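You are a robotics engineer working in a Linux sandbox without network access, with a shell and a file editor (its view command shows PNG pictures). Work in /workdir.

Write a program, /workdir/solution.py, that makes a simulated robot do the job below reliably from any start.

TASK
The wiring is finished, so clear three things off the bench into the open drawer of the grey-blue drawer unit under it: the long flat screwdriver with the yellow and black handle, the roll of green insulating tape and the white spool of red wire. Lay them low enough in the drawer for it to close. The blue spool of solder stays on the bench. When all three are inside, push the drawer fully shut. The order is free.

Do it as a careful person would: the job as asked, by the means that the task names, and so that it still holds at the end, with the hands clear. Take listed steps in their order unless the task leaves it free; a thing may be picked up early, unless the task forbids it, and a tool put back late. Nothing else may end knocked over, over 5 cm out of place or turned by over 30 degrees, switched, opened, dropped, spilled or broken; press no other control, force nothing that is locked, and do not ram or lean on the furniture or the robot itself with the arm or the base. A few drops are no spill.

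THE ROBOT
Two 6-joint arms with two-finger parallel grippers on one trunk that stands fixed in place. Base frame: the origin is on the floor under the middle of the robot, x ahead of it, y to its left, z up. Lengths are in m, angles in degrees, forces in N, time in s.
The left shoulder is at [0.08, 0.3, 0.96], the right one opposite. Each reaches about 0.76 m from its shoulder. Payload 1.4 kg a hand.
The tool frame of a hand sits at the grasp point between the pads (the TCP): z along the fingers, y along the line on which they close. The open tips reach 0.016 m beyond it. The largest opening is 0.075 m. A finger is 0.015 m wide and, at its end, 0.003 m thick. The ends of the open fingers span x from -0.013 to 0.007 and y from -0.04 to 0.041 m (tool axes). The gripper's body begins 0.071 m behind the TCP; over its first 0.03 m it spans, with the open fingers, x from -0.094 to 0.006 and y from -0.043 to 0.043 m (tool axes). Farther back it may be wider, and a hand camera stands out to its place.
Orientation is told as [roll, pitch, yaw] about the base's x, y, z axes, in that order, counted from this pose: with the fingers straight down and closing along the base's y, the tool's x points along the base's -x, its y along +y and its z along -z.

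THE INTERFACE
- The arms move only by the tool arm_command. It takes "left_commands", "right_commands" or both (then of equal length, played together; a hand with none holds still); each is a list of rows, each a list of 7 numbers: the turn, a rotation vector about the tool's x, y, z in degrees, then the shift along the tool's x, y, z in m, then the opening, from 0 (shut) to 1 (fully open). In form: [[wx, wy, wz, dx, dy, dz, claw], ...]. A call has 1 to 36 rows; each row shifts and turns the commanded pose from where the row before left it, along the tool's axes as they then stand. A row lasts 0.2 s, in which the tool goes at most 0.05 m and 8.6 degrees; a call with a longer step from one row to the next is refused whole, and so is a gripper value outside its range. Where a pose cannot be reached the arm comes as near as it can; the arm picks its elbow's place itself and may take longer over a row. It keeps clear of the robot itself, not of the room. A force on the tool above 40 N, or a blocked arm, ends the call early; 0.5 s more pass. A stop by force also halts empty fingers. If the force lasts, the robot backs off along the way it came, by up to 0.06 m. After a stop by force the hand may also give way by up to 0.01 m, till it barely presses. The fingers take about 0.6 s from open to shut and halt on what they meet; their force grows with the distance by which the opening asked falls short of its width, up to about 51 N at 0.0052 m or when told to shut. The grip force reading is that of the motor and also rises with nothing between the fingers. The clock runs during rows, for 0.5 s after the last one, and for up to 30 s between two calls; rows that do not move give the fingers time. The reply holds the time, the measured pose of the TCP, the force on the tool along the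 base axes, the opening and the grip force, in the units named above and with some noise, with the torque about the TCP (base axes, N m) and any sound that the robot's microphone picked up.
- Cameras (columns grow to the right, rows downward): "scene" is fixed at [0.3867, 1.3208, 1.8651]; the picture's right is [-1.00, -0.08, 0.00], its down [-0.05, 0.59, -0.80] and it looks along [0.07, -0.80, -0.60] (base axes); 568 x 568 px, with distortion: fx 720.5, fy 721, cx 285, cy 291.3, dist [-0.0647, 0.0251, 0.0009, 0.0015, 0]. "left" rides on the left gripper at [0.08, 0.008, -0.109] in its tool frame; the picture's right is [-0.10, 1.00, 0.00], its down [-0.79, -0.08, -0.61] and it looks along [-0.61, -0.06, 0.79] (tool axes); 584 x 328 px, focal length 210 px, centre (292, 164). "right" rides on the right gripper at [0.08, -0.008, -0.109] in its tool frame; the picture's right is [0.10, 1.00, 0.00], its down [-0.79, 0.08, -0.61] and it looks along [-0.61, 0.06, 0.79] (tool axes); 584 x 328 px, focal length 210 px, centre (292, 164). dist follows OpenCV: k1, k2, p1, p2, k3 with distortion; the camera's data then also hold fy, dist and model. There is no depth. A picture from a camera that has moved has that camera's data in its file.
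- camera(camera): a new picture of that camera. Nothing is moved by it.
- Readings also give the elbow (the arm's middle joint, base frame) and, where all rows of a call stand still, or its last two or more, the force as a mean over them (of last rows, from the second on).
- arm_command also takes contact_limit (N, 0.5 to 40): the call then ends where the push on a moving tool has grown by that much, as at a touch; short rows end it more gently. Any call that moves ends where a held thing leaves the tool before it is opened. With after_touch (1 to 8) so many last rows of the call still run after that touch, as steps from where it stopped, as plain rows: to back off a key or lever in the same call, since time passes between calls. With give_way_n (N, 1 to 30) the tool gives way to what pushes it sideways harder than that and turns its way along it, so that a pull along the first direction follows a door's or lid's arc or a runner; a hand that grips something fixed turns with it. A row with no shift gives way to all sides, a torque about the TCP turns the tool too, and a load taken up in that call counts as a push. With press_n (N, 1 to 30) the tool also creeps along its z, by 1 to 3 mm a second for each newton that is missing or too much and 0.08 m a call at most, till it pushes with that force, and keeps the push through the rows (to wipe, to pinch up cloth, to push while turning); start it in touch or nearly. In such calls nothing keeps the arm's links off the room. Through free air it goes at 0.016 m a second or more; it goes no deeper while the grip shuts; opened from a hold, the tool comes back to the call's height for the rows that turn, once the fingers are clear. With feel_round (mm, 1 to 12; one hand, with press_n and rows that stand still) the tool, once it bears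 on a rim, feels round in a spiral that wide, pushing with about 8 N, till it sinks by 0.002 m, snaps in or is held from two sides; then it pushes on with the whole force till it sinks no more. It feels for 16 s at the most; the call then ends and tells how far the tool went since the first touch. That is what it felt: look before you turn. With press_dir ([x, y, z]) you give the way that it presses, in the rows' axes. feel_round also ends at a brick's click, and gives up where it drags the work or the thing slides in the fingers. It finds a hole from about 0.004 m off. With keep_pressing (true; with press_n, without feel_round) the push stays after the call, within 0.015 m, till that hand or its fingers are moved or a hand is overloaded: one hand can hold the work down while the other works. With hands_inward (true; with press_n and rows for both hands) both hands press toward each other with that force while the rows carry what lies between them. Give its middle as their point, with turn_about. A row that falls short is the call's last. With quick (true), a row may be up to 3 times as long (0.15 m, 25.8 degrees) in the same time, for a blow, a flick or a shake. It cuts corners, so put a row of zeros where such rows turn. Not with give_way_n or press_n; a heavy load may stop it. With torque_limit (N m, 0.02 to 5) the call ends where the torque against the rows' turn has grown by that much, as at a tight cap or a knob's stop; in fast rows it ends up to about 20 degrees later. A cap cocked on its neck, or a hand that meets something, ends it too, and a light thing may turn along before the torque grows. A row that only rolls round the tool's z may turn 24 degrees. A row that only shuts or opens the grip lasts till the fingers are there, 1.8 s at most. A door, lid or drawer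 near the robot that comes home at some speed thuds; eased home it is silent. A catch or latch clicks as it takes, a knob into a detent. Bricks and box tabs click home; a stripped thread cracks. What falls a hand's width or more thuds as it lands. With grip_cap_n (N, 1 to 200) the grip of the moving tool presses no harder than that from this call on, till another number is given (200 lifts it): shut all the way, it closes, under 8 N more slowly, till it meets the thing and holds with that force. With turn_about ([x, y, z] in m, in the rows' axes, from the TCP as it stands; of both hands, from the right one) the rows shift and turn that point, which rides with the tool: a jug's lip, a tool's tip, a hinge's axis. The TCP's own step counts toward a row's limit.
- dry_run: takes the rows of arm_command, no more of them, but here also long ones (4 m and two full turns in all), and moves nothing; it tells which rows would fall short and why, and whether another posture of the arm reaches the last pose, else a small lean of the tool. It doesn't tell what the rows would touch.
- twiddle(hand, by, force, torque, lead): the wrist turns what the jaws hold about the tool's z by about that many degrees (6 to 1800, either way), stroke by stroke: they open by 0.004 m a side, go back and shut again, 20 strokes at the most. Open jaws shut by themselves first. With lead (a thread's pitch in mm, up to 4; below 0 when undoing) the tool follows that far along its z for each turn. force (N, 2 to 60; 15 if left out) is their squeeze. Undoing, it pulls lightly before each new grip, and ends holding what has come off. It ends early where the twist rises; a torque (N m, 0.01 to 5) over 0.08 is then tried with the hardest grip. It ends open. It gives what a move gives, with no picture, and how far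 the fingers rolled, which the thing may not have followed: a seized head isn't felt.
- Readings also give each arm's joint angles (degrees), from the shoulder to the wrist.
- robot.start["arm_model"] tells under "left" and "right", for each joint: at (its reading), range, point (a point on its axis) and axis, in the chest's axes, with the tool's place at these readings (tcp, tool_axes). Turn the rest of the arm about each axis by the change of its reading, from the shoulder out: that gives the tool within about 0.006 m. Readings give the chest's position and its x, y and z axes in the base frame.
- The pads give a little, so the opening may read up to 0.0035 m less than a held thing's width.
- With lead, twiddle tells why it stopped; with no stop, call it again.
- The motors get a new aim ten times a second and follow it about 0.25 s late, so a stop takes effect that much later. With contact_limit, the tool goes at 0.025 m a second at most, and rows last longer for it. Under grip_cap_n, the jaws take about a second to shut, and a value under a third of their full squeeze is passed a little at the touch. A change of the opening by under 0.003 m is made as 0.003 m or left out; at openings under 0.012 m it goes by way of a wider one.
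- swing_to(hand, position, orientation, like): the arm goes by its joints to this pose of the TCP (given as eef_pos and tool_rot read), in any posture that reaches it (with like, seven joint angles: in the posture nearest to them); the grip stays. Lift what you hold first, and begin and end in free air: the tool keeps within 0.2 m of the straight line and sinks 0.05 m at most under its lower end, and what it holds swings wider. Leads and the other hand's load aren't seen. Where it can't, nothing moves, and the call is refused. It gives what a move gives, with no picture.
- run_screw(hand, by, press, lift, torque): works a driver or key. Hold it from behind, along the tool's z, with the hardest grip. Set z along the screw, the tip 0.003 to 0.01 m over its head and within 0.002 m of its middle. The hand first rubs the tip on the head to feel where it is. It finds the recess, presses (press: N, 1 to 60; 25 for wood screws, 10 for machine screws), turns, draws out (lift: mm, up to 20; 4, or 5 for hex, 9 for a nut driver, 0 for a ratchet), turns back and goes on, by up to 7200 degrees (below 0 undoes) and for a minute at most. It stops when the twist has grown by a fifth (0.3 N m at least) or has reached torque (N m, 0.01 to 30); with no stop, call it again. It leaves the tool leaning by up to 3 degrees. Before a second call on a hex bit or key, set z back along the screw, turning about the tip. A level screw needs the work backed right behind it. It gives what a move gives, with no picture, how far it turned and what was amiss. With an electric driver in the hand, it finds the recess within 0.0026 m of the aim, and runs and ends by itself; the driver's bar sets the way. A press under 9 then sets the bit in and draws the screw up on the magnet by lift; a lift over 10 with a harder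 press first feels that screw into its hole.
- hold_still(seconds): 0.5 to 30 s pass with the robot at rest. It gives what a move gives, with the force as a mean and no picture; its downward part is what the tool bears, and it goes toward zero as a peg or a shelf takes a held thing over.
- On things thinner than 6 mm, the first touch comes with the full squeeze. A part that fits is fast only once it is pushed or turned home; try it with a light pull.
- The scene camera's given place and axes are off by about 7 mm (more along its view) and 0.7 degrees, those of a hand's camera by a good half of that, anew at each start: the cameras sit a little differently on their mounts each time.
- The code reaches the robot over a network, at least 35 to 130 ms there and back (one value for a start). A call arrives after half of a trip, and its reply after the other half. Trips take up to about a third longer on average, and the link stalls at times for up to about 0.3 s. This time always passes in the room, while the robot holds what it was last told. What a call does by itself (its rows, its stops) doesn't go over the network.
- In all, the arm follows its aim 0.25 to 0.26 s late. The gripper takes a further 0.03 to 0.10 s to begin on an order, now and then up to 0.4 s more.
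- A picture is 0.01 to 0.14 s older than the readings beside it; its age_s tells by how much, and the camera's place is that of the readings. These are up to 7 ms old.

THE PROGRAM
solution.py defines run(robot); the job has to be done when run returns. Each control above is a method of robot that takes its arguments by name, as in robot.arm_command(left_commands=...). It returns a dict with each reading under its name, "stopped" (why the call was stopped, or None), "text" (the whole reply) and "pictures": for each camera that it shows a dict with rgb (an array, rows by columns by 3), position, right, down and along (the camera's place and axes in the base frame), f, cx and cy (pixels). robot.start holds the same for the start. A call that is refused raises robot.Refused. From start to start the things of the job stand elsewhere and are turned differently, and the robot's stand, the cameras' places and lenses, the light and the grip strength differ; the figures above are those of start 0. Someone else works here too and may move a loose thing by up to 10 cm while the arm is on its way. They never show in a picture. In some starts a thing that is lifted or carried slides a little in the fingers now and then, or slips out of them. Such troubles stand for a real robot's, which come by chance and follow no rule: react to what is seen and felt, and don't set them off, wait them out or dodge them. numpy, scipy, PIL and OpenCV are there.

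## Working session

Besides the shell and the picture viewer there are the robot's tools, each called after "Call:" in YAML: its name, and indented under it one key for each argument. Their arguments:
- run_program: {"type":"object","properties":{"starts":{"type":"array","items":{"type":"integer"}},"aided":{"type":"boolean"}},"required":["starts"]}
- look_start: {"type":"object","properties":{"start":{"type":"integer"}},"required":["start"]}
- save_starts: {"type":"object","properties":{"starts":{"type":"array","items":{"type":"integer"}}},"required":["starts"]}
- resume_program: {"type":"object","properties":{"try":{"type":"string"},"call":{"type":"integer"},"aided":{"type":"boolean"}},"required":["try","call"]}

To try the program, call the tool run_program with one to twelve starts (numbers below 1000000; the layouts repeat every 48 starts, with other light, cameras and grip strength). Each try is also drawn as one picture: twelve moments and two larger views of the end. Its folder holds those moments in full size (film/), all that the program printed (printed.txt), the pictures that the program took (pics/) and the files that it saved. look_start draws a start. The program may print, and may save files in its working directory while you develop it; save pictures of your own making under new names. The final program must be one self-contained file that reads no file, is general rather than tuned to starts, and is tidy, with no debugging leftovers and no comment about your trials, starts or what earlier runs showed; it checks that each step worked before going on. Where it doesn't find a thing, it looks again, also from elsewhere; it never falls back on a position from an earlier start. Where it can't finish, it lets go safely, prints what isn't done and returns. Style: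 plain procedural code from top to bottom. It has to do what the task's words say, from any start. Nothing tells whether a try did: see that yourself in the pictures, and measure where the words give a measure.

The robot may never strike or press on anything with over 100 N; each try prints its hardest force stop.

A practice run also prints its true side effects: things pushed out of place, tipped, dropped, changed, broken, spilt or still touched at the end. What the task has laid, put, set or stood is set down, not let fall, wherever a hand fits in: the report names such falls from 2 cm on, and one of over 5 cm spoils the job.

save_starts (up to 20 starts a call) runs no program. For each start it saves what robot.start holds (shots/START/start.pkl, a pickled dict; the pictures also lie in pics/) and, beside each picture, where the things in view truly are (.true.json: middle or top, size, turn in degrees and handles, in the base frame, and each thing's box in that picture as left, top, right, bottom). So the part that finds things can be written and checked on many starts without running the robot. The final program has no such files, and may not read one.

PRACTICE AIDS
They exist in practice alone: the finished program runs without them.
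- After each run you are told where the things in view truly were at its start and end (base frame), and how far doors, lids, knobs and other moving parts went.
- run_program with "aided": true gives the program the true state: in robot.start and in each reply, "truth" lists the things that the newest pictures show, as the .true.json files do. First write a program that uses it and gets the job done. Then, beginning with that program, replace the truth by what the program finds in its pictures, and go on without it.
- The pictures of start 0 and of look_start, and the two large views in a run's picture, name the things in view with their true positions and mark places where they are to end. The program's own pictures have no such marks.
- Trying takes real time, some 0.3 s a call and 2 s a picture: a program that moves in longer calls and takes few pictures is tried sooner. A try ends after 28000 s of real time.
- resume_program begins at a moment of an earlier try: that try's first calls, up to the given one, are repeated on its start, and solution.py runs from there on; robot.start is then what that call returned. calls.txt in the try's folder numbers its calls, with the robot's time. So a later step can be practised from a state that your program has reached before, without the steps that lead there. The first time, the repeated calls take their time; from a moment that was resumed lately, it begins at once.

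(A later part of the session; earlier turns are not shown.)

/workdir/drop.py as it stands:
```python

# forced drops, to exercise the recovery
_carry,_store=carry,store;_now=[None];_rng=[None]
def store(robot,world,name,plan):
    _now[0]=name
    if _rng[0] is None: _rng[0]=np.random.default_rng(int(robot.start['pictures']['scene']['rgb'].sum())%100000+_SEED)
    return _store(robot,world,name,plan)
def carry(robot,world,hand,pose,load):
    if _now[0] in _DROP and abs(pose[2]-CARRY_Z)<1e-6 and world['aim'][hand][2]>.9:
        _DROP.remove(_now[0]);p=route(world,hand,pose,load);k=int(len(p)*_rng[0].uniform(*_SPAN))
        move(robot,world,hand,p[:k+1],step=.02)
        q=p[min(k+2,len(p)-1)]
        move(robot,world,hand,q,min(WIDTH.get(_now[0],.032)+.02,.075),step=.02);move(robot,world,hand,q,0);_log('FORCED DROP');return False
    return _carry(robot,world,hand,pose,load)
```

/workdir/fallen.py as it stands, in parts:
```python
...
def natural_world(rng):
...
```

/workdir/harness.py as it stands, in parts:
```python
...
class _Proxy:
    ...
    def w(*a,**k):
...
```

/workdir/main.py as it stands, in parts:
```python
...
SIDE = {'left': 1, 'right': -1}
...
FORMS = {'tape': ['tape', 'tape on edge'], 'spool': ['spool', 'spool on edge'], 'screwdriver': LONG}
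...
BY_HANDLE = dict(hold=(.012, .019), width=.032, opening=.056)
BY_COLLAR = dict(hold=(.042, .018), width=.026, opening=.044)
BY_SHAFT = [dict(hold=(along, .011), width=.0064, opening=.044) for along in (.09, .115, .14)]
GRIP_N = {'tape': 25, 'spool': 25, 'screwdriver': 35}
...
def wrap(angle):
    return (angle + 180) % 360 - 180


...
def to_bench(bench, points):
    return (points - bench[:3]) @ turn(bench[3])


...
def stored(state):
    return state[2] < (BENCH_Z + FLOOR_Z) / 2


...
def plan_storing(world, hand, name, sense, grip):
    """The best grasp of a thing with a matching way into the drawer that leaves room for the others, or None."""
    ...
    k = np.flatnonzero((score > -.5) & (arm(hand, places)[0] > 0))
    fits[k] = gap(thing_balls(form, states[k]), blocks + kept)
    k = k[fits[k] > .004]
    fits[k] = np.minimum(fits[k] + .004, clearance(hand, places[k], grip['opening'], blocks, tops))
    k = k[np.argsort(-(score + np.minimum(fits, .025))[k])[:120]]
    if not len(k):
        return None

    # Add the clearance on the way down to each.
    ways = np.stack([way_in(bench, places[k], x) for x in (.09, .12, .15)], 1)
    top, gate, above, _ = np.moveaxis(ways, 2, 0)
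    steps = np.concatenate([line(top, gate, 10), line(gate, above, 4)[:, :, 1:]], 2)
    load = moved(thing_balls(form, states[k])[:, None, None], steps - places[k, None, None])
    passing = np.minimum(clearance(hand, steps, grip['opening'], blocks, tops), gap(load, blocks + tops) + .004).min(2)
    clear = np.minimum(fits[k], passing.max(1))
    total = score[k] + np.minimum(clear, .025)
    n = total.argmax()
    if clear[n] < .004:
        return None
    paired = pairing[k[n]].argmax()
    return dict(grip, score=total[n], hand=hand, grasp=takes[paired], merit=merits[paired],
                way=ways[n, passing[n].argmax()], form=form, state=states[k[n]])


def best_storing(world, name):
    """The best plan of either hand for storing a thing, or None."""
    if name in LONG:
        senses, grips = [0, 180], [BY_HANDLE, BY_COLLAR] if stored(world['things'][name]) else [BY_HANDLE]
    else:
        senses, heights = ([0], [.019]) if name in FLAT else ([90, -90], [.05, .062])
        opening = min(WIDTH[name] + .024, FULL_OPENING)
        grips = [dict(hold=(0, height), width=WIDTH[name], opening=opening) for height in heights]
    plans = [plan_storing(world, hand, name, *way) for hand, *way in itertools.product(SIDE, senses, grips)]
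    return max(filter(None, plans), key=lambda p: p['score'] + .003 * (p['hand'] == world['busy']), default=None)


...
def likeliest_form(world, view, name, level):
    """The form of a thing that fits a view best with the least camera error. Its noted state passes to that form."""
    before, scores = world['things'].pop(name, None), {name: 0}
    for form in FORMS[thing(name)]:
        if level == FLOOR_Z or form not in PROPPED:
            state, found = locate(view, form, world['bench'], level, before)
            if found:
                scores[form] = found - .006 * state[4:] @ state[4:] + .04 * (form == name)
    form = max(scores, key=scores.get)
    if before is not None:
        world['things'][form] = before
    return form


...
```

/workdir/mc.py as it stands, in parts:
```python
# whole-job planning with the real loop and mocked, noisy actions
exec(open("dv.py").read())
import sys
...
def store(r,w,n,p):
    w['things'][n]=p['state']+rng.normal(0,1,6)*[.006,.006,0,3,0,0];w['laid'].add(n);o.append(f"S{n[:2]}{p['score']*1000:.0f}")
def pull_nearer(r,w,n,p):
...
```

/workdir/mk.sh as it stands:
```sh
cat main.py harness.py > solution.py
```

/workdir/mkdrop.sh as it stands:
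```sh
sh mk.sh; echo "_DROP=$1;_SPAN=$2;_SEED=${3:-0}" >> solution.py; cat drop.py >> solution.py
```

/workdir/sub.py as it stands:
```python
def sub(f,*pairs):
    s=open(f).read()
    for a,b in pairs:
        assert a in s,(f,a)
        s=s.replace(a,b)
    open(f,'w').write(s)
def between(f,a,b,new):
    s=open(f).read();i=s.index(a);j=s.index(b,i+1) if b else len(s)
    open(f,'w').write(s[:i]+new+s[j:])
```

```bash
cd /workdir && python summ.py 038 | cut -c1-220; for s in 157 167 151; do echo "=== $s"; awk '/FORCED/{p=1} p' runs/038_start$s/trace.txt | grep -v " move \|picture\|park\|-> None$" | grep -E "lay_again|screwdriver" | cut -c1-170 | head -24; done
```

```text
151 Tsp Ssp Tta Sta Tscx Tsc Ssc~31.7>0.0 ?sc ?sc ?sc ?sc ?sc ?sc | ta z512 gap37, sp z517 gap27, sc z518 gap-72, bench 4,-1,-0
      Ssc #87 >> ['heard: thud']
157 Tsp Ssp Tsc Ssc~33.5>0.0 ?sc Lsc ?sc Pta ?sc Lsc Lsc Lsc Lsc Lsc Lsc Tta Sta Dc | ta z512 gap43, sp z517 gap32, sc z510 gap7, bench -15,17,-1
      Ssc #52 >> ['heard: thud, thud']
      Pta #101 >> ['left hand out of reach, approached as far as the arm can: row 7 (row 7: the arm is stretched; short by 0.005 m and 
163 Tta Sta Tsc Ssc~32.8>0.0 ?sc Lsc Psp Tsp Ssp Dc | ta z512 gap39, sp z517 gap28, sc z518 gap31, bench 3,-11,-0
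      Ssc #55 >> ['heard: thud']
165 Tta Sta Tsp Ssp Wsc Tsc Ssc~32.9>0.0 ?sc Lsc Lsc Lsc Dc | ta z512 gap2, sp z517 gap14, sc z518 gap46, bench -3,-4,-1
      Ssc #92 >> ['heard: thud, thud']
167 Ttax Tsp Ssp Pta Tta Sta Tta Sta Wsc Tsc Ssc~32.4>0.0 ?sc Lsc Lsc Lsc Lsc Lsc Lsc Lsc Dc | ta z512 gap25, sp z517 gap31, sc z527 gap-1, bench 3,4,0
      Sta #69 >> ['stopped in row 7 (left hand): the held thing left the tool; the commanded pose is now the measured one']
      Ssc #127 >> ['heard: thud']
170 Tta Sta Tsp Ssp Tsc Ssc~33.4>0.0 ?sc Lsc Dc | ta z512 gap37, sp z517 gap17, sc z518 gap47, bench -4,-18,-0
      Ssc #78 >> ['heard: thud']
173 Tspx Tsc Ssc~32.1>0.0 ?sc Lsc Lsc Pta Tta Sta Tsp Ssp Dc | ta z512 gap29, sp z517 gap18, sc z518 gap16, bench -1,-2,-4
      Ssc #29 >> ['heard: thud']
176 Pta Tta Sta Psp Tsp Ssp Psc Psc Wsc Tsc Ssc~32.6>0.0 ?sc Lsc Dc | ta z512 gap28, sp z517 gap42, sc z518 gap39, bench -5,0,0
      Ssc #145 >> ['heard: thud, thud']
=== 157
search screwdriver
  inspect screwdriver [0.661, 0.05, 0.85]
  inspect screwdriver [0.666, 0.33, 0.85]
    see screwdriver ([0.742 0.146 0.851 296 0 1],0.351) err [366, 51, 348] 33 tilt157
    see screwdriver ([0.742 0.146 0.851 296 0 1],0.351) err [366, 51, 348] 33 tilt157
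  inspect screwdriver [0.656, -0.21, 0.85]
    see screwdriver ([0.844 0.149 0.849 64 1 -1],0.324) err [468, 54, 346] 161 tilt157
    see screwdriver ([0.844 0.149 0.849 64 1 -1],0.324) err [468, 54, 346] 161 tilt157
  inspect screwdriver [0.438, -0.086, 0.503]
  inspect screwdriver [0.441, 0.074, 0.503]
    see screwdriver ([0.355 0.097 0.495 -98 -8 3],0.769) err [-21, 2, -8] -1 tilt157
    see screwdriver propped ([0.358 0.130 0.502 79 0 0],0.442) err [-18, 35, -1] 176 tilt157
    see screwdriver propped high ([0.357 0.133 0.502 84 0 0],0.461) err [-19, 38, -1] -179 tilt157
    see screwdriver propped high ([0.357 0.133 0.502 84 0 0],0.461) err [-19, 38, -1] -179 tilt157
  -> screwdriver propped high
lay_again screwdriver propped high
  best_storing screwdriver propped high -> None (0.3s)
  inspect screwdriver propped high [0.357, 0.133, 0.503]
    see screwdriver ([0.358 0.097 0.500 -99 -7 1],0.500) err [-18, 2, -3] -2 tilt157
    see screwdriver propped ([0.354 0.060 0.499 260 -15 2],0.485) err [-22, -35, -4] -3 tilt157
    see screwdriver propped high ([0.344 0.044 0.503 87 -3 0],0.325) err [-32, -51, 0] -176 tilt157
    see screwdriver propped high ([0.344 0.044 0.503 87 -3 0],0.325) err [-32, -51, 0] -176 tilt157
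search screwdriver
  inspect screwdriver [0.661, 0.05, 0.85]
=== 167
search screwdriver
  inspect screwdriver [0.678, -0.054, 0.85]
  inspect screwdriver [0.676, 0.226, 0.85]
  inspect screwdriver [0.679, -0.314, 0.85]
  inspect screwdriver [0.458, -0.195, 0.503]
  inspect screwdriver [0.458, -0.035, 0.503]
    see screwdriver ([0.363 -0.073 0.500 295 3 4],0.702) err [-10, 0, -3] -2 tilt80
    see screwdriver ([0.363 -0.073 0.500 295 3 4],0.702) err [-10, 0, -3] -2 tilt80
  -> screwdriver
lay_again screwdriver
  best_storing screwdriver -> None (0.2s)
  inspect screwdriver [0.363, -0.073, 0.503]
    see screwdriver ([0.365 -0.066 0.502 294 2 2],0.873) err [-8, 7, -1] -3 tilt80
    see screwdriver ([0.365 -0.066 0.502 294 2 2],0.873) err [-8, 7, -1] -3 tilt80
  -> screwdriver
lay_again screwdriver
  best_storing screwdriver -> None (0.2s)
  inspect screwdriver [0.365, -0.066, 0.503]
    see screwdriver ([0.367 -0.064 0.501 294 3 2],0.859) err [-6, 9, -2] -3 tilt80
    see screwdriver ([0.367 -0.064 0.501 294 3 2],0.859) err [-6, 9, -2] -3 tilt80
  -> screwdriver
lay_again screwdriver
  best_storing screwdriver -> None (0.2s)
  inspect screwdriver [0.367, -0.064, 0.503]
=== 151
search screwdriver
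  inspect screwdriver [0.679, -0.012, 0.85]
  inspect screwdriver [0.68, 0.268, 0.85]
  inspect screwdriver [0.678, -0.272, 0.85]
    see screwdriver ([0.875 0.073 0.849 91 -1 -3],0.436) err [210, 269, 346] -98
    see screwdriver ([0.875 0.073 0.849 91 -1 -3],0.436) err [210, 269, 346] -98
  inspect screwdriver [0.458, -0.151, 0.503]
    see screwdriver ([0.637 -0.220 0.502 310 -2 -3],0.383) err [-28, -24, -1] 121
    see screwdriver propped high ([0.651 -0.208 0.501 154 -4 -8],0.406) err [-14, -12, -2] -35
    see screwdriver ([0.637 -0.220 0.502 310 -2 -3],0.383) err [-28, -24, -1] 121
  inspect screwdriver [0.459, 0.009, 0.503]
search screwdriver
  inspect screwdriver [0.679, -0.012, 0.85]
  inspect screwdriver [0.68, 0.268, 0.85]
  inspect screwdriver [0.678, -0.272, 0.85]
    see screwdriver ([0.907 0.121 0.849 87 1 -2],0.304) err [242, 317, 346] -102
    see screwdriver ([0.907 0.121 0.849 87 1 -2],0.304) err [242, 317, 346] -102
  inspect screwdriver [0.458, -0.151, 0.503]
    see screwdriver ([0.636 -0.215 0.502 311 -1 -2],0.330) err [-29, -19, -1] 122
    see screwdriver propped high ([0.644 -0.194 0.502 157 -3 -6],0.440) err [-21, 2, -1] -32
    see screwdriver ([0.636 -0.215 0.502 311 -1 -2],0.330) err [-29, -19, -1] 122
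  inspect screwdriver [0.459, 0.009, 0.503]
search screwdriver
  inspect screwdriver [0.679, -0.012, 0.85]
```

```bash
cd /workdir && python - <<'E'
from sub import *
sub('main.py',("found - .006 * state[4:] @ state[4:] + .04 * (form == name)","found - min(.006 * state[4:] @ state[4:], .25) + .04 * (form == name)"))
E
cat > t56.py <<'E'
import sys
src=open('main.py').read().replace("way=ways[n, passing[n].argmax()], form","passing=passing[n], fit=fits[k[n]], way=ways[n, passing[n].argmax()], form")
open('main_dbg.py','w').write(src)
m=open('mc.py').read().replace('exec(open("dv.py").read())','exec(open("dv.py").read().replace("main.py","main_dbg.py"))')
m=m.replace("w['laid'].add(n);","w['laid'].add(n);G.append((n,*(p['passing']*1000).round().astype(int).tolist(),round(p['fit']*1000),round(to_bench(w['bench'],p['way'][3][:3])[0]*1000),round(to_bench(w['bench'],p['way'][0][:3])[0]*1000),round(wrap(p['state'][3]-w['bench'][3]))));")
G=[];exec(m)
for n in FORMS:
    print(n);print([g[1:] for g in G if g[0]==n][:24])
E
OMP_NUM_THREADS=1 python t56.py 0 150
```

```text
11 jobs
tape
[(15, 23, -8, 23, 150, 120, -100), (15, 25, -6, 23, 150, 120, -101), (15, 27, -4, 18, 150, 120, -91), (10, 25, -1, 22, 151, 120, -104), (15, 25, -7, 24, 151, 120, -101), (15, 24, -7, 24, 151, 120, -100), (15, 26, -5, 23, 150, 120, -99), (15, 26, -5, 24, 150, 120, -99), (15, 27, -4, 24, 151, 120, -101), (15, 25, -7, 23, 151, 120, -102), (15, 24, -8, 24, 150, 120, -99)]
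spool
[(15, 24, -5, 19, 150, 120, 90), (15, 24, -6, 18, 150, 120, 89), (15, 24, -6, 18, 150, 120, 89), (15, 18, 14, 18, 151, 120, -104), (15, 23, -7, 19, 150, 120, 89), (15, 22, -8, 19, 150, 120, 90), (14, 24, -7, 21, 150, 120, 91), (14, 24, -7, 20, 150, 120, 91), (14, 21, -9, 22, 150, 120, -91), (15, 24, -6, 19, 150, 120, 88), (15, 20, -10, 19, 150, 120, 91)]
screwdriver
[(16, 9, -1000, 17, 142, 90, -50), (-1000, 13, 3, 12, 184, 120, -61), (20, 20, 20, 14, 168, 90, 69), (19, 18, -11, 17, 141, 90, -54), (17, 17, 17, 13, 198, 90, -71), (19, 19, 19, 13, 168, 90, 70), (11, 11, -1000, 13, 144, 90, 51), (18, 18, 18, 12, 168, 90, 71), (19, 25, -1, 6, 143, 120, 59), (19, 21, 20, 15, 183, 120, 68), (16, 16, -10, 12, 143, 90, -59)]
```

```bash
cd /workdir && cat > t57.py <<'E'
exec(open('fallen.py').read())
import sys
rng=np.random.default_rng(int(sys.argv[1]));C=Counter()
def ok(w,name,g): return any(plan_storing(w,h,name,s,g) for h in SIDE for s in (0,180))
t0=time.time()
while time.time()-t0<400:
    w,name=natural_world(rng)
    a=abs(wrap(w['things'][name][3]-w['bench'][3]))
    if a<45: continue
    if ok(w,name,BY_COLLAR) or ok(w,name,BY_HANDLE): C['wide']+=1;continue
    r=tuple(int(ok(w,name,dict(hold=(x,.011),width=.0064,opening=o))) for x,o in ((.09,.044),(.09,.03),(.115,.03),(.14,.03)))
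    C[r]+=1
print(sorted(C.items(),key=str))
E
(OMP_NUM_THREADS=1 python t57.py 1 & OMP_NUM_THREADS=1 python t57.py 2; wait)
```

```text
[('wide', 251), ((0, 0, 0, 0), 64), ((0, 0, 0, 1), 1), ((0, 0, 1, 0), 1), ((0, 0, 1, 1), 2), ((0, 1, 0, 0), 6), ((0, 1, 1, 0), 3), ((0, 1, 1, 1), 8), ((1, 1, 0, 0), 1), ((1, 1, 1, 0), 2), ((1, 1, 1, 1), 12)]
[('wide', 290), ((0, 0, 0, 0), 72), ((0, 0, 0, 1), 3), ((0, 0, 1, 0), 1), ((0, 0, 1, 1), 2), ((0, 1, 0, 0), 4), ((0, 1, 1, 0), 2), ((0, 1, 1, 1), 8), ((1, 1, 1, 0), 1), ((1, 1, 1, 1), 5)]
```

```bash
cd /workdir && cat > e14.py <<'E'
from sub import *
sub('main.py',
("BY_SHAFT = [","BY_NECK = dict(hold=(.09, .011), width=.0064, opening=.03)\nBY_SHAFT = ["),
("[BY_HANDLE, BY_COLLAR] if stored(world['things'][name]) else [BY_HANDLE]","[BY_HANDLE, BY_COLLAR, BY_NECK] if stored(world['things'][name]) else [BY_HANDLE]"),
('''    """The best plan of either hand for storing a thing, or None."""''','''    """The best plan of either hand for storing a thing, or None. A grip on the thin shaft is the last resort."""'''),
("""    return max(filter(None, plans), key=lambda p: p['score'] + .003 * (p['hand'] == world['busy']), default=None)
""","""    return max(filter(None, plans), default=None,
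               key=lambda plan: (plan['width'] > .01, plan['score'] + .003 * (plan['hand'] == world['busy'])))
"""),
("""    # Add the clearance on the way down to each.
""","""    # Add the clearance on the way down to each. Of equal ways, the one well inside the drawer's front is taken.
"""),
("""    paired = pairing[k[n]].argmax()
""","""    paired, gate = pairing[k[n]].argmax(), (passing[n] + [0, .003, .001]).argmax()
"""),
("way=ways[n, passing[n].argmax()]","way=ways[n, gate]"),
)
E
python e14.py && awk 'length>120' main.py; sed -n '/^def best_storing/,/^def plan_pull/p' main.py; sh mk.sh; grep -n "FORCED" -B3 -A12 runs/038_start167/trace.txt | cut -c1-140; grep -n "FORCED" -A12 runs/038_start157/trace.txt | cut -c1-140 | grep scene
```

```text
def best_storing(world, name):
    """The best plan of either hand for storing a thing, or None. A grip on the thin shaft is the last resort."""
    if name in LONG:
        senses, grips = [0, 180], [BY_HANDLE, BY_COLLAR, BY_NECK] if stored(world['things'][name]) else [BY_HANDLE]
    else:
        senses, heights = ([0], [.019]) if name in FLAT else ([90, -90], [.05, .062])
        opening = min(WIDTH[name] + .024, FULL_OPENING)
        grips = [dict(hold=(0, height), width=WIDTH[name], opening=opening) for height in heights]
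    plans = [plan_storing(world, hand, name, *way) for hand, *way in itertools.product(SIDE, senses, grips)]
    return max(filter(None, plans), default=None,
               key=lambda plan: (plan['width'] > .01, plan['score'] + .003 * (plan['hand'] == world['busy'])))


def plan_pull(world, name):
219-  #127 >> ['heard: thud']
220-  #127 t196.5 l move [0.368 -0.104 0.925 -70 30 30] off [0, -1, -2] [-1, 0, 0] F[1, 0, -2] w52.4 g0 elb86
221-  #128 t198.9 l move [0.368 -0.104 0.925 -70 30 30] off [0, 1, -3] [0, 0, 0] F[3, -4, 0] w0.0 g16 elb87
222:  FORCED DROP
223-  #129 t203.3 l move [0.590 0.133 0.939 -46 16 31] off [2, -1, -1] [0, 0, 0] F[2, 0, -1] w0.0 g16 elb59
224-  #130 t204.5 l move [0.564 0.143 0.958 -46 16 31] off [-1, -1, -4] [0, 0, -1] F[8, -3, 1] w56.3 g0 elb68
225-  #131 picture 33 left
226--> None
227-search screwdriver
228-  park 
229-    #132 t211.1 l move [0.180 0.560 0.990 65 0 0] off [-1, 1, 3] [-1, 0, 1] F[-1, -5, -2] w0.0 g46 elb88
230-  -> None
231-  #133 picture 34 scene
232-  inspect screwdriver [0.678, -0.054, 0.85]
233-    #134 t216.5 r move [0.566 -0.083 0.991 15 0 40] off [-2, 3, 5] [1, 0, 1] F[-10, -6, -4] w0.0 g0 elb60
234-    #135 picture 35 right
104-  #58 picture 14 scene
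```

```bash
cd /workdir && sh mkdrop.sh "['screwdriver']" "(.8,.99)" && sed -i "s/key=lambda plan: (plan\['width'\] > .01,/key=lambda plan: (plan['width'] < .01,/" solution.py && grep -c "plan\['width'\] < .01" solution.py
```

```text
1
```

Call:
run_program:
  starts: [163,167,170,173]
  aided: true

```text
start 163: the program ran to its end; ended at 292 s after 164 calls; force stops 0; side effects: none; picture: runs/039_start163/film.png
truly, at the start (base frame, m): flat screwdriver middle [0.642, 0.009, 0.865], turned -4.0 degrees; second drawer inside top [0.548, -0.02, 0.503], turned -90.0 degrees; insulating tape middle [0.663, 0.316, 0.859], turned -115.0 degrees; spool of red wire middle [0.693, -0.22, 0.864], turned -38.0 degrees; second drawer middle [0.491, -0.02, 0.511], slid to 0.25 (shut 0.0, open 0.395); new brass piezo disc middle [0.805, 0.22, 0.85], turned -90.0 degrees
truly, at the end (base frame, m): flat screwdriver middle [0.755, -0.044, 0.51], turned 87.0 degrees; second drawer middle [0.741, -0.02, 0.511], slid to -0.0 (shut 0.0, open 0.395)
truly, parts that move: second drawer slides from 0 (shut) to 395 (open) mm: 250 at the start, 0 to 250 on the way, -0 at the end; top drawer slides from 0 (shut) to 395 (open) mm: 0 at the start, 0 to 0 on the way, 0 at the end; third drawer slides from 0 (shut) to 395 (open) mm: 0 at the start, 0 to 0 on the way, 0 at the end; bottom drawer slides from 0 (shut) to 395 (open) mm: 0 at the start, 0 to 0 on the way, 0 at the end; glue gun trigger turns from 0 (shut) to 24 (open) degrees: -0 at the start, -0 to -0 on the way, -0 at the end; amplifier gain knob turns from 0 (shut) to 270 (open) degrees: 0 at the start, 0 to 0 on the way, 0 at the end; fume fan switch turns from -12 (shut) to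 12 (open) degrees: -12 at the start, -12 to -12 on the way, -12 at the end

start 167: the program ran to its end; ended at 400 s after 218 calls; force stops 0; side effects: none; picture: runs/039_start167/film.png
truly, at the start (base frame, m): flat screwdriver middle [0.64, 0.023, 0.865], turned -82.0 degrees; second drawer inside top [0.548, -0.12, 0.503], turned -90.0 degrees; insulating tape middle [0.653, 0.223, 0.859], turned 100.0 degrees; spool of red wire middle [0.664, -0.234, 0.864], turned -100.0 degrees; second drawer middle [0.491, -0.12, 0.511], slid to 0.25 (shut 0.0, open 0.395); new brass piezo disc middle [0.805, 0.12, 0.85], turned -90.0 degrees
truly, at the end (base frame, m): flat screwdriver middle [0.687, -0.123, 0.518], turned 50.0 degrees; insulating tape middle [0.679, -0.022, 0.512], turned 42.0 degrees; spool of red wire middle [0.677, -0.223, 0.517], turned -20.0 degrees; second drawer middle [0.741, -0.12, 0.511], slid to -0.0 (shut 0.0, open 0.395)
truly, parts that move: second drawer slides from 0 (shut) to 395 (open) mm: 250 at the start, 0 to 250.2 on the way, -0 at the end; top drawer slides from 0 (shut) to 395 (open) mm: 0 at the start, 0 to 0 on the way, 0 at the end; third drawer slides from 0 (shut) to 395 (open) mm: 0 at the start, 0 to 0 on the way, 0 at the end; bottom drawer slides from 0 (shut) to 395 (open) mm: 0 at the start, 0 to 0 on the way, 0 at the end; glue gun trigger turns from 0 (shut) to 24 (open) degrees: -0 at the start, -0 to -0 on the way, -0 at the end; amplifier power key slides from 0 (shut) to 1 (open) mm: -0 at the start, -0 to -0 on the way, -0 at the end; amplifier gain knob turns from 0 (shut) to 270 (open) degrees: 0 at the start, 0 to 0 on the way, 0 at the end

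start 170: the program ran to its end; ended at 363 s after 198 calls; force stops 0; side effects: flat screwdriver was dropped, not set down; picture: runs/039_start170/film.png
truly, at the start (base frame, m): flat screwdriver middle [0.602, 0.099, 0.865], turned 172.0 degrees; second drawer inside top [0.498, -0.07, 0.503], turned -90.0 degrees; insulating tape middle [0.51, 0.261, 0.859], turned 74.0 degrees; spool of red wire middle [0.645, -0.329, 0.864], turned 6.0 degrees; second drawer middle [0.441, -0.07, 0.511], slid to 0.25 (shut 0.0, open 0.395); new brass piezo disc middle [0.755, 0.17, 0.85], turned -90.0 degrees
truly, at the end (base frame, m): flat screwdriver middle [0.694, 0.053, 0.526], turned -163.0 degrees; insulating tape middle [0.621, 0.023, 0.512], turned -19.0 degrees; spool of red wire middle [0.631, -0.185, 0.517], turned 94.0 degrees; second drawer middle [0.691, -0.07, 0.511], slid to -0.0 (shut 0.0, open 0.395)
truly, parts that move: second drawer slides from 0 (shut) to 395 (open) mm: 250 at the start, -0 to 250 on the way, -0 at the end; top drawer slides from 0 (shut) to 395 (open) mm: 0 at the start, 0 to 0 on the way, 0 at the end; third drawer slides from 0 (shut) to 395 (open) mm: 0 at the start, 0 to 0 on the way, 0 at the end; bottom drawer slides from 0 (shut) to 395 (open) mm: 0 at the start, 0 to 0 on the way, 0 at the end; glue gun trigger turns from 0 (shut) to 24 (open) degrees: -0 at the start, -0 to -0 on the way, -0 at the end; fume fan switch turns from -12 (shut) to 12 (open) degrees: -12 at the start, -12 to -12 on the way, -12 at the end; amplifier gain knob turns from 0 (shut) to 270 (open) degrees: 0 at the start, 0 to 0 on the way, 0 at the end

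start 173: the program ran to its end; ended at 306 s after 162 calls; force stops 0; side effects: none; picture: runs/039_start173/film.png
truly, at the start (base frame, m): flat screwdriver middle [0.579, 0.134, 0.865], turned 100.0 degrees; second drawer inside top [0.548, -0.02, 0.503], turned -90.0 degrees; insulating tape middle [0.681, 0.121, 0.859], turned -173.0 degrees; spool of red wire middle [0.678, -0.212, 0.864], turned -62.0 degrees; second drawer middle [0.491, -0.02, 0.511], slid to 0.25 (shut 0.0, open 0.395); new brass piezo disc middle [0.805, 0.22, 0.85], turned -90.0 degrees
truly, at the end (base frame, m): flat screwdriver middle [0.701, 0.003, 0.518], turned 55.0 degrees; insulating tape middle [0.678, 0.074, 0.512], turned 137.0 degrees; second drawer middle [0.741, -0.02, 0.511], slid to -0.0 (shut 0.0, open 0.395)
truly, parts that move: second drawer slides from 0 (shut) to 395 (open) mm: 250 at the start, -0 to 250 on the way, -0 at the end; top drawer slides from 0 (shut) to 395 (open) mm: 0 at the start, 0 to 0 on the way, 0 at the end; amplifier power key slides from 0 (shut) to 1 (open) mm: -0 at the start, -0 to -0 on the way, -0 at the end; third drawer slides from 0 (shut) to 395 (open) mm: 0 at the start, 0 to 0 on the way, 0 at the end; bottom drawer slides from 0 (shut) to 395 (open) mm: 0 at the start, 0 to 0 on the way, 0 at the end; amplifier gain knob turns from 0 (shut) to 270 (open) degrees: 0 at the start, 0 to 0 on the way, 0 at the end; glue gun trigger turns from 0 (shut) to 24 (open) degrees: -0 at the start, -0 to -0 on the way, -0 at the end
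```

```bash
cd /workdir && python summ.py 039 | cut -c1-200; grep -h "^  best_storing screwdriver" runs/039_*/trace.txt | cut -c1-150
```

```text
163 Tta Sta Tspx Tsc Ssc ?sc Lsc Psp Tsp Ssp Dc | ta z512 gap33, sp z517 gap29, sc z510 gap38, bench 4,-10,-0
      Ssc #56 >> ['heard: thud']
167 Tta Sta~60.1>0.0 Tta Sta Tsp Ssp Wsc Psc Wsc Tsc Ssc~29.8>0.0 ?sc Lsc Lsc Dc | ta z512 gap36, sp z517 gap32, sc z518 gap19, bench 2,1,0
      Sta #22 >> ['stopped in row 6 (left hand): the held thing left the tool; the commanded pose is now the measured one']
      Ssc #142 >> ['heard: thud, thud']
170 Tta Sta Tta Sta Tspx Tsp Ssp Tscx Tsc Ssc~33.4>0.0 ?sc ?sc ?sc Lsc Lsc Lsc Lsc Lsc Lsc Lsc Dc | ta z512 gap41, sp z517 gap19, sc z526 gap-29, bench -3,-16,-0
      Sta #21 >> ['stopped in row 7 (left hand): the held thing left the tool; the commanded pose is now the measured one']
      Ssc #97 >> ['heard: thud']
173 Tspx Tsc Ssc~31.2>0.0 ?sc Lsc Pta Tta Sta Tsp Ssp Dc | ta z512 gap40, sp z517 gap21, sc z518 gap43, bench -1,-2,-4
      Ssc #27 >> ['heard: thud']
  best_storing screwdriver -> {hold:(0.090,0.011) width:0.006 opening:0.030 score:0.035 hand:left grasp:[0.417 -0.027 0.514 -107 5 25] merit:0.019 way
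  best_storing screwdriver -> {hold:(0.042,0.018) width:0.026 opening:0.044 score:0.031 hand:right grasp:[0.404 -0.101 0.521 53 0 10] merit:0.016 way:
  best_storing screwdriver -> {hold:(0.042,0.018) width:0.026 opening:0.044 score:0.025 hand:right grasp:[0.401 -0.079 0.521 59 5 10] merit:0.010 way:
  best_storing screwdriver -> None (0.3s)
  best_storing screwdriver -> None (0.3s)
  best_storing screwdriver -> None (0.3s)
  best_storing screwdriver -> None (0.3s)
  best_storing screwdriver -> None (0.3s)
  best_storing screwdriver -> None (0.3s)
  best_storing screwdriver -> None (0.3s)
  best_storing screwdriver -> {hold:(0.090,0.011) width:0.006 opening:0.030 score:0.038 hand:left grasp:[0.423 0.051 0.514 -109 5 15] merit:0.019 way:
```

```bash
cd /workdir && sh mkdrop.sh "['spool','tape']" "(.55,.99)" 5; echo ok
```

```text
ok
```

Call:
run_program:
  starts: [145,150,159,167,168,186]
  aided: true

```text
start 145: the program ran to its end; ended at 315 s after 197 calls; force stops 0; side effects: spool red was dropped, not set down; insulating tape was dropped, not set down; picture: runs/040_start145/film.png
truly, at the start (base frame, m): flat screwdriver middle [0.566, 0.452, 0.865], turned 137.0 degrees; second drawer inside top [0.508, 0.338, 0.503], turned -45.0 degrees; insulating tape middle [0.419, 0.578, 0.859], turned 174.0 degrees; spool of red wire middle [0.78, 0.383, 0.864], turned -32.0 degrees; second drawer middle [0.468, 0.298, 0.511], slid to 0.25 (shut 0.0, open 0.395); new brass piezo disc middle [0.52, 0.689, 0.85], turned -45.0 degrees; small jack plug middle [0.383, 0.972, 0.855], turned -52.0 degrees; mini usb plug middle [0.331, 1.02, 0.854], turned 29.0 degrees; brass tip cleaner middle [0.626, 0.612, 0.859], turned -45.0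 degrees; tip cleaner tray middle [0.626, 0.612, 0.854], turned -45.0 degrees
truly, at the end (base frame, m): spool of red wire middle [0.658, 0.357, 0.517], turned -93.0 degrees; second drawer middle [0.644, 0.475, 0.511], slid to -0.0 (shut 0.0, open 0.395); new brass piezo disc middle [0.52, 0.689, 0.85], turned -45.0 degrees
truly, parts that move: second drawer slides from 0 (shut) to 395 (open) mm: 250 at the start, -0 to 250 on the way, -0 at the end; top drawer slides from 0 (shut) to 395 (open) mm: 0 at the start, 0 to 0 on the way, 0 at the end; amplifier gain knob turns from 0 (shut) to 270 (open) degrees: 0 at the start, 0 to 0 on the way, 0 at the end; glue gun trigger turns from 0 (shut) to 24 (open) degrees: -0 at the start, -0 to -0 on the way, -0 at the end; third drawer slides from 0 (shut) to 395 (open) mm: 0 at the start, 0 to 0 on the way, 0 at the end; bottom drawer slides from 0 (shut) to 395 (open) mm: 0 at the start, 0 to 0 on the way, 0 at the end; fume fan switch turns from -12 (shut) to 12 (open) degrees: -12 at the start, -12 to -12 on the way, -12 at the end

start 150: the program ran to its end; ended at 281 s after 176 calls; force stops 0; side effects: none; picture: runs/040_start150/film.png
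truly, at the start (base frame, m): flat screwdriver middle [0.536, 0.499, 0.865], turned -37.0 degrees; second drawer inside top [0.472, 0.303, 0.503], turned -45.0 degrees; insulating tape middle [0.35, 0.595, 0.859], turned -59.0 degrees; spool of red wire middle [0.654, 0.337, 0.864], turned -27.0 degrees; second drawer middle [0.432, 0.263, 0.511], slid to 0.25 (shut 0.0, open 0.395); new brass piezo disc middle [0.484, 0.654, 0.85], turned -45.0 degrees; small jack plug middle [0.348, 0.937, 0.855], turned -52.0 degrees; mini usb plug middle [0.295, 0.984, 0.854], turned 29.0 degrees; brass tip cleaner middle [0.59, 0.576, 0.859], turned -45.0 degrees; tip cleaner tray middle [0.59, 0.576, 0.854], turned -45.0 degrees; soldering iron cord middle [0.539, 0.875, 0.856]; small clear bag middle [0.278, 1.061, 0.85], its own corners [[0.222, 1.071, 0.85], [0.291, 1.005, 0.85], [0.334, 1.05, 0.85], [0.265, 1.116, 0.85]], 100% lying open
truly, at the end (base frame, m): flat screwdriver middle [0.6, 0.37, 0.518], turned -5.0 degrees; insulating tape middle [0.509, 0.46, 0.512], turned -155.0 degrees; spool of red wire middle [0.651, 0.314, 0.517], turned -93.0 degrees; second drawer middle [0.609, 0.439, 0.511], slid to -0.0 (shut 0.0, open 0.395); new brass piezo disc middle [0.484, 0.654, 0.85], turned -45.0 degrees; brass tip cleaner middle [0.59, 0.576, 0.859], turned -45.0 degrees; tip cleaner tray middle [0.59, 0.576, 0.854], turned -45.0 degrees; small jack plug middle [0.348, 0.937, 0.855], turned -52.0 degrees
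truly, parts that move: second drawer slides from 0 (shut) to 395 (open) mm: 250 at the start, 0 to 250.1 on the way, -0 at the end; top drawer slides from 0 (shut) to 395 (open) mm: 0 at the start, 0 to 0 on the way, 0 at the end; amplifier gain knob turns from 0 (shut) to 270 (open) degrees: 0 at the start, 0 to 0 on the way, 0 at the end; glue gun trigger turns from 0 (shut) to 24 (open) degrees: -0 at the start, -0 to -0 on the way, -0 at the end; amplifier power key slides from 0 (shut) to 1 (open) mm: -0 at the start, -0 to -0 on the way, -0 at the end; third drawer slides from 0 (shut) to 395 (open) mm: 0 at the start, 0 to 0 on the way, 0 at the end; bottom drawer slides from 0 (shut) to 395 (open) mm: 0 at the start, 0 to 0 on the way, 0 at the end; fume fan switch turns from -12 (shut) to 12 (open) degrees: -12 at the start, -12 to -12 on the way, -12 at the end

start 159: the program ran to its end; ended at 334 s after 188 calls; force stops 0; side effects: spool red was dropped, not set down; insulating tape was dropped, not set down; picture: runs/040_start159/film.png
truly, at the start (base frame, m): flat screwdriver middle [0.521, -0.118, 0.865], turned -92.0 degrees; second drawer inside top [0.479, -0.013, 0.503], turned -135.0 degrees; insulating tape middle [0.717, 0.055, 0.859], turned -25.0 degrees; spool of red wire middle [0.502, -0.317, 0.864], turned 106.0 degrees; second drawer middle [0.439, 0.027, 0.511], slid to 0.25 (shut 0.0, open 0.395); hot glue gun middle [0.661, -0.397, 0.865], turned 126.0 degrees; glue gun trigger middle [0.653, -0.394, 0.865], turned to -0.0 degrees (shut 0.0, open 24.0); spool of solder middle [0.721, -0.24, 0.864], turned -135.0 degrees; glue gun cord middle [0.7, -0.509, 0.857]; top drawer middle [0.616, -0.149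, 0.616], slid to 0.0 (shut 0.0, open 0.395); brass tip cleaner middle [0.753, -0.131, 0.859], turned -135.0 degrees; tip cleaner tray middle [0.753, -0.131, 0.854], turned -135.0 degrees; fume fan switch middle [0.685, -0.593, 0.864], turned to -12.0 degrees (shut -12.0, open 12.0); used carbon filter middle [0.733, -0.578, 0.954]; test amplifier middle [0.838, -0.343, 0.873], turned -135.0 degrees
truly, at the end (base frame, m): flat screwdriver middle [0.576, -0.136, 0.518], turned -151.0 degrees; insulating tape middle [0.61, -0.022, 0.512], turned -58.0 degrees; spool of red wire middle [0.531, -0.224, 0.517], turned 169.0 degrees; second drawer middle [0.616, -0.149, 0.511], slid to -0.0 (shut 0.0, open 0.395)
truly, parts that move: second drawer slides from 0 (shut) to 395 (open) mm: 250 at the start, -0 to 250 on the way, -0 at the end; glue gun trigger turns from 0 (shut) to 24 (open) degrees: -0 at the start, -0 to -0 on the way, -0 at the end; top drawer slides from 0 (shut) to 395 (open) mm: 0 at the start, 0 to 0 on the way, 0 at the end; fume fan switch turns from -12 (shut) to 12 (open) degrees: -12 at the start, -12 to -12 on the way, -12 at the end; amplifier gain knob turns from 0 (shut) to 270 (open) degrees: 0 at the start, 0 to 0 on the way, 0 at the end; third drawer slides from 0 (shut) to 395 (open) mm: 0 at the start, 0 to 0 on the way, 0 at the end; bottom drawer slides from 0 (shut) to 395 (open) mm: 0 at the start, 0 to 0 on the way, 0 at the end

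start 167: the program ran to its end; ended at 418 s after 231 calls; force stops 0; side effects: insulating tape was dropped, not set down; spool red was dropped, not set down; picture: runs/040_start167/film.png
truly, at the start (base frame, m): flat screwdriver middle [0.64, 0.023, 0.865], turned -82.0 degrees; second drawer inside top [0.548, -0.12, 0.503], turned -90.0 degrees; insulating tape middle [0.653, 0.223, 0.859], turned 100.0 degrees; spool of red wire middle [0.664, -0.234, 0.864], turned -100.0 degrees; second drawer middle [0.491, -0.12, 0.511], slid to 0.25 (shut 0.0, open 0.395); new brass piezo disc middle [0.805, 0.12, 0.85], turned -90.0 degrees
truly, at the end (base frame, m): flat screwdriver middle [0.663, -0.089, 0.518], turned 108.0 degrees; spool of red wire middle [0.679, -0.225, 0.517], turned -129.0 degrees; second drawer middle [0.741, -0.12, 0.511], slid to -0.0 (shut 0.0, open 0.395)
truly, parts that move: second drawer slides from 0 (shut) to 395 (open) mm: 250 at the start, -0 to 250 on the way, -0 at the end; top drawer slides from 0 (shut) to 395 (open) mm: 0 at the start, 0 to 0 on the way, 0 at the end; glue gun trigger turns from 0 (shut) to 24 (open) degrees: -0 at the start, -0 to -0 on the way, -0 at the end; amplifier power key slides from 0 (shut) to 1 (open) mm: -0 at the start, -0 to -0 on the way, -0 at the end; third drawer slides from 0 (shut) to 395 (open) mm: 0 at the start, 0 to 0 on the way, 0 at the end; amplifier gain knob turns from 0 (shut) to 270 (open) degrees: 0 at the start, 0 to 0 on the way, 0 at the end; bottom drawer slides from 0 (shut) to 395 (open) mm: 0 at the start, 0 to 0 on the way, 0 at the end

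start 168: the program ran to its end; ended at 387 s after 205 calls; force stops 0; side effects: spool red was dropped, not set down; insulating tape was dropped, not set down; picture: runs/040_start168/film.png
truly, at the start (base frame, m): flat screwdriver middle [0.688, -0.11, 0.865], turned -18.0 degrees; second drawer inside top [0.548, -0.07, 0.503], turned -90.0 degrees; insulating tape middle [0.712, 0.12, 0.859], turned -124.0 degrees; spool of red wire middle [0.632, -0.325, 0.864], turned -52.0 degrees; second drawer middle [0.491, -0.07, 0.511], slid to 0.25 (shut 0.0, open 0.395); new brass piezo disc middle [0.805, 0.17, 0.85], turned -90.0 degrees
truly, at the end (base frame, m): insulating tape middle [0.676, 0.027, 0.512], turned 105.0 degrees; spool of red wire middle [0.677, -0.182, 0.517], turned 59.0 degrees; second drawer middle [0.741, -0.07, 0.511], slid to -0.0 (shut 0.0, open 0.395)
truly, parts that move: second drawer slides from 0 (shut) to 395 (open) mm: 250 at the start, 0 to 250 on the way, -0 at the end; glue gun trigger turns from 0 (shut) to 24 (open) degrees: -0 at the start, -0 to -0 on the way, -0 at the end; top drawer slides from 0 (shut) to 395 (open) mm: 0 at the start, 0 to 0 on the way, 0 at the end; third drawer slides from 0 (shut) to 395 (open) mm: 0 at the start, 0 to 0 on the way, 0 at the end; bottom drawer slides from 0 (shut) to 395 (open) mm: 0 at the start, 0 to 0 on the way, 0 at the end; amplifier gain knob turns from 0 (shut) to 270 (open) degrees: 0 at the start, 0 to 0 on the way, 0 at the end

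start 186: the program ran to its end; ended at 332 s after 196 calls; force stops 0; side effects: spool red was dropped, not set down; insulating tape was dropped, not set down; picture: runs/040_start186/film.png
truly, at the start (base frame, m): flat screwdriver middle [0.467, 0.497, 0.865], turned -84.0 degrees; second drawer inside top [0.472, 0.373, 0.503], turned -45.0 degrees; insulating tape middle [0.341, 0.626, 0.859], turned 165.0 degrees; spool of red wire middle [0.6, 0.246, 0.864], turned 114.0 degrees; second drawer middle [0.432, 0.333, 0.511], slid to 0.25 (shut 0.0, open 0.395); new brass piezo disc middle [0.484, 0.725, 0.85], turned -45.0 degrees; brass tip cleaner middle [0.59, 0.647, 0.859], turned -45.0 degrees; tip cleaner tray middle [0.59, 0.647, 0.854], turned -45.0 degrees; small jack plug middle [0.348, 1.007, 0.855], turned -52.0 degrees; mini usb plug middle [0.295, 1.055, 0.854], turned 29.0 degrees
truly, at the end (base frame, m): flat screwdriver middle [0.561, 0.517, 0.518], turned 115.0 degrees; spool of red wire middle [0.604, 0.368, 0.517], turned 76.0 degrees; second drawer middle [0.609, 0.51, 0.511], slid to -0.0 (shut 0.0, open 0.395); new brass piezo disc middle [0.484, 0.725, 0.85], turned -45.0 degrees; brass tip cleaner middle [0.59, 0.647, 0.859], turned -45.0 degrees; tip cleaner tray middle [0.59, 0.647, 0.854], turned -45.0 degrees
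truly, parts that move: second drawer slides from 0 (shut) to 395 (open) mm: 250 at the start, -0 to 250.5 on the way, -0 at the end; glue gun trigger turns from 0 (shut) to 24 (open) degrees: -0 at the start, -0 to -0 on the way, -0 at the end; top drawer slides from 0 (shut) to 395 (open) mm: 0 at the start, 0 to 0 on the way, 0 at the end; amplifier gain knob turns from 0 (shut) to 270 (open) degrees: 0 at the start, 0 to 0 on the way, 0 at the end; third drawer slides from 0 (shut) to 395 (open) mm: 0 at the start, 0 to 0 on the way, 0 at the end; bottom drawer slides from 0 (shut) to 395 (open) mm: 0 at the start, 0 to 0 on the way, 0 at the end
```

```bash
cd /workdir && python summ.py 040 | cut -c1-200
```

```text
145 Tta Sta~59.6>0.0 ?ta Lta Tscx Tsc Ssc Psp Tsp Ssp~58.7>0.0 ?sp Lsp Dc | ta z512 gap30, sp z517 gap40, sc z518 gap34, bench -7,0,-0
      Sta #24 >> ['heard: thud']
      Ssp #130 >> ['heard: thud']
150 Tta Sta Tta Sta~61.2>0.0 ?ta Lta Tsp Ssp~58.8>0.0 Tsp Ssp Tsc Ssc Dc | ta z512 gap50, sp z517 gap15, sc z518 gap18, bench 10,-9,-0
      Sta #23 >> ['stopped in row 6 (left hand): the held thing left the tool; the commanded pose is now the measured one']
      Sta #36 >> ['heard: thud']
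      Ssp #94 >> ['stopped in row 4 (left hand): the held thing left the tool; the commanded pose is now the measured one']
159 Tsp Ssp ?sp Lsp Lsp Lsp Lsp Lsp Lsp Lsp Tsc Ssc Pta Tta Sta~61.0>0.0 ?ta Lta Dc | ta z512 gap20, sp z517 gap22, sc z518 gap44, bench -1,0,1
      Ssp #24 >> ['heard: thud']
      Sta #118 >> ['heard: thud']
167 Tta Sta Tta Sta~60.0>0.0 ?ta Lta Lta Lta Lta Lta Lta Lta Tsp Ssp~57.8>0.0 ?sp Lsp Wsc Psc Wsc Tsc Ssc Dc | ta z512 gap43, sp z517 gap29, sc z518 gap31, bench 3,4,0
      Sta #22 >> ['stopped in row 6 (left hand): the held thing left the tool; the commanded pose is now the measured one']
      Sta #34 >> ['heard: thud']
      Ssp #94 >> ['heard: thud']
      Ssc #203 >> ['the right forearm leant on something, up to 6 N']
      Ssc #204 >> ['the right forearm leant on something, up to 12 N']
      Ssc #205 >> ['the right forearm leant on something, up to 22 N', 'stopped in row 1 (right hand): the arm was blocked; the command
168 Tsp Ssp~59.8>0.0 ?sp Lsp Pta Tta Sta~59.8>0.0 ?ta Lta Lta Wsc Tsc Ssc Dc | ta z512 gap38, sp z517 gap23, sc z518 gap20, bench -1,-6,0
      Ssp #23 >> ['heard: thud']
      Sta #96 >> ['heard: thud']
186 Tsp Ssp~60.8>0.0 ?sp Lsp Lsp Lsp Lsp Lsp Lsp Lsp Tta Sta~60.8>0.0 ?ta Lta Tscx Tsc Ssc Dc | ta z512 gap27, sp z517 gap9, sc z518 gap26, bench -8,-5,-0
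      Ssp #24 >> ['heard: thud']
      Sta #93 >> ['heard: thud']
```

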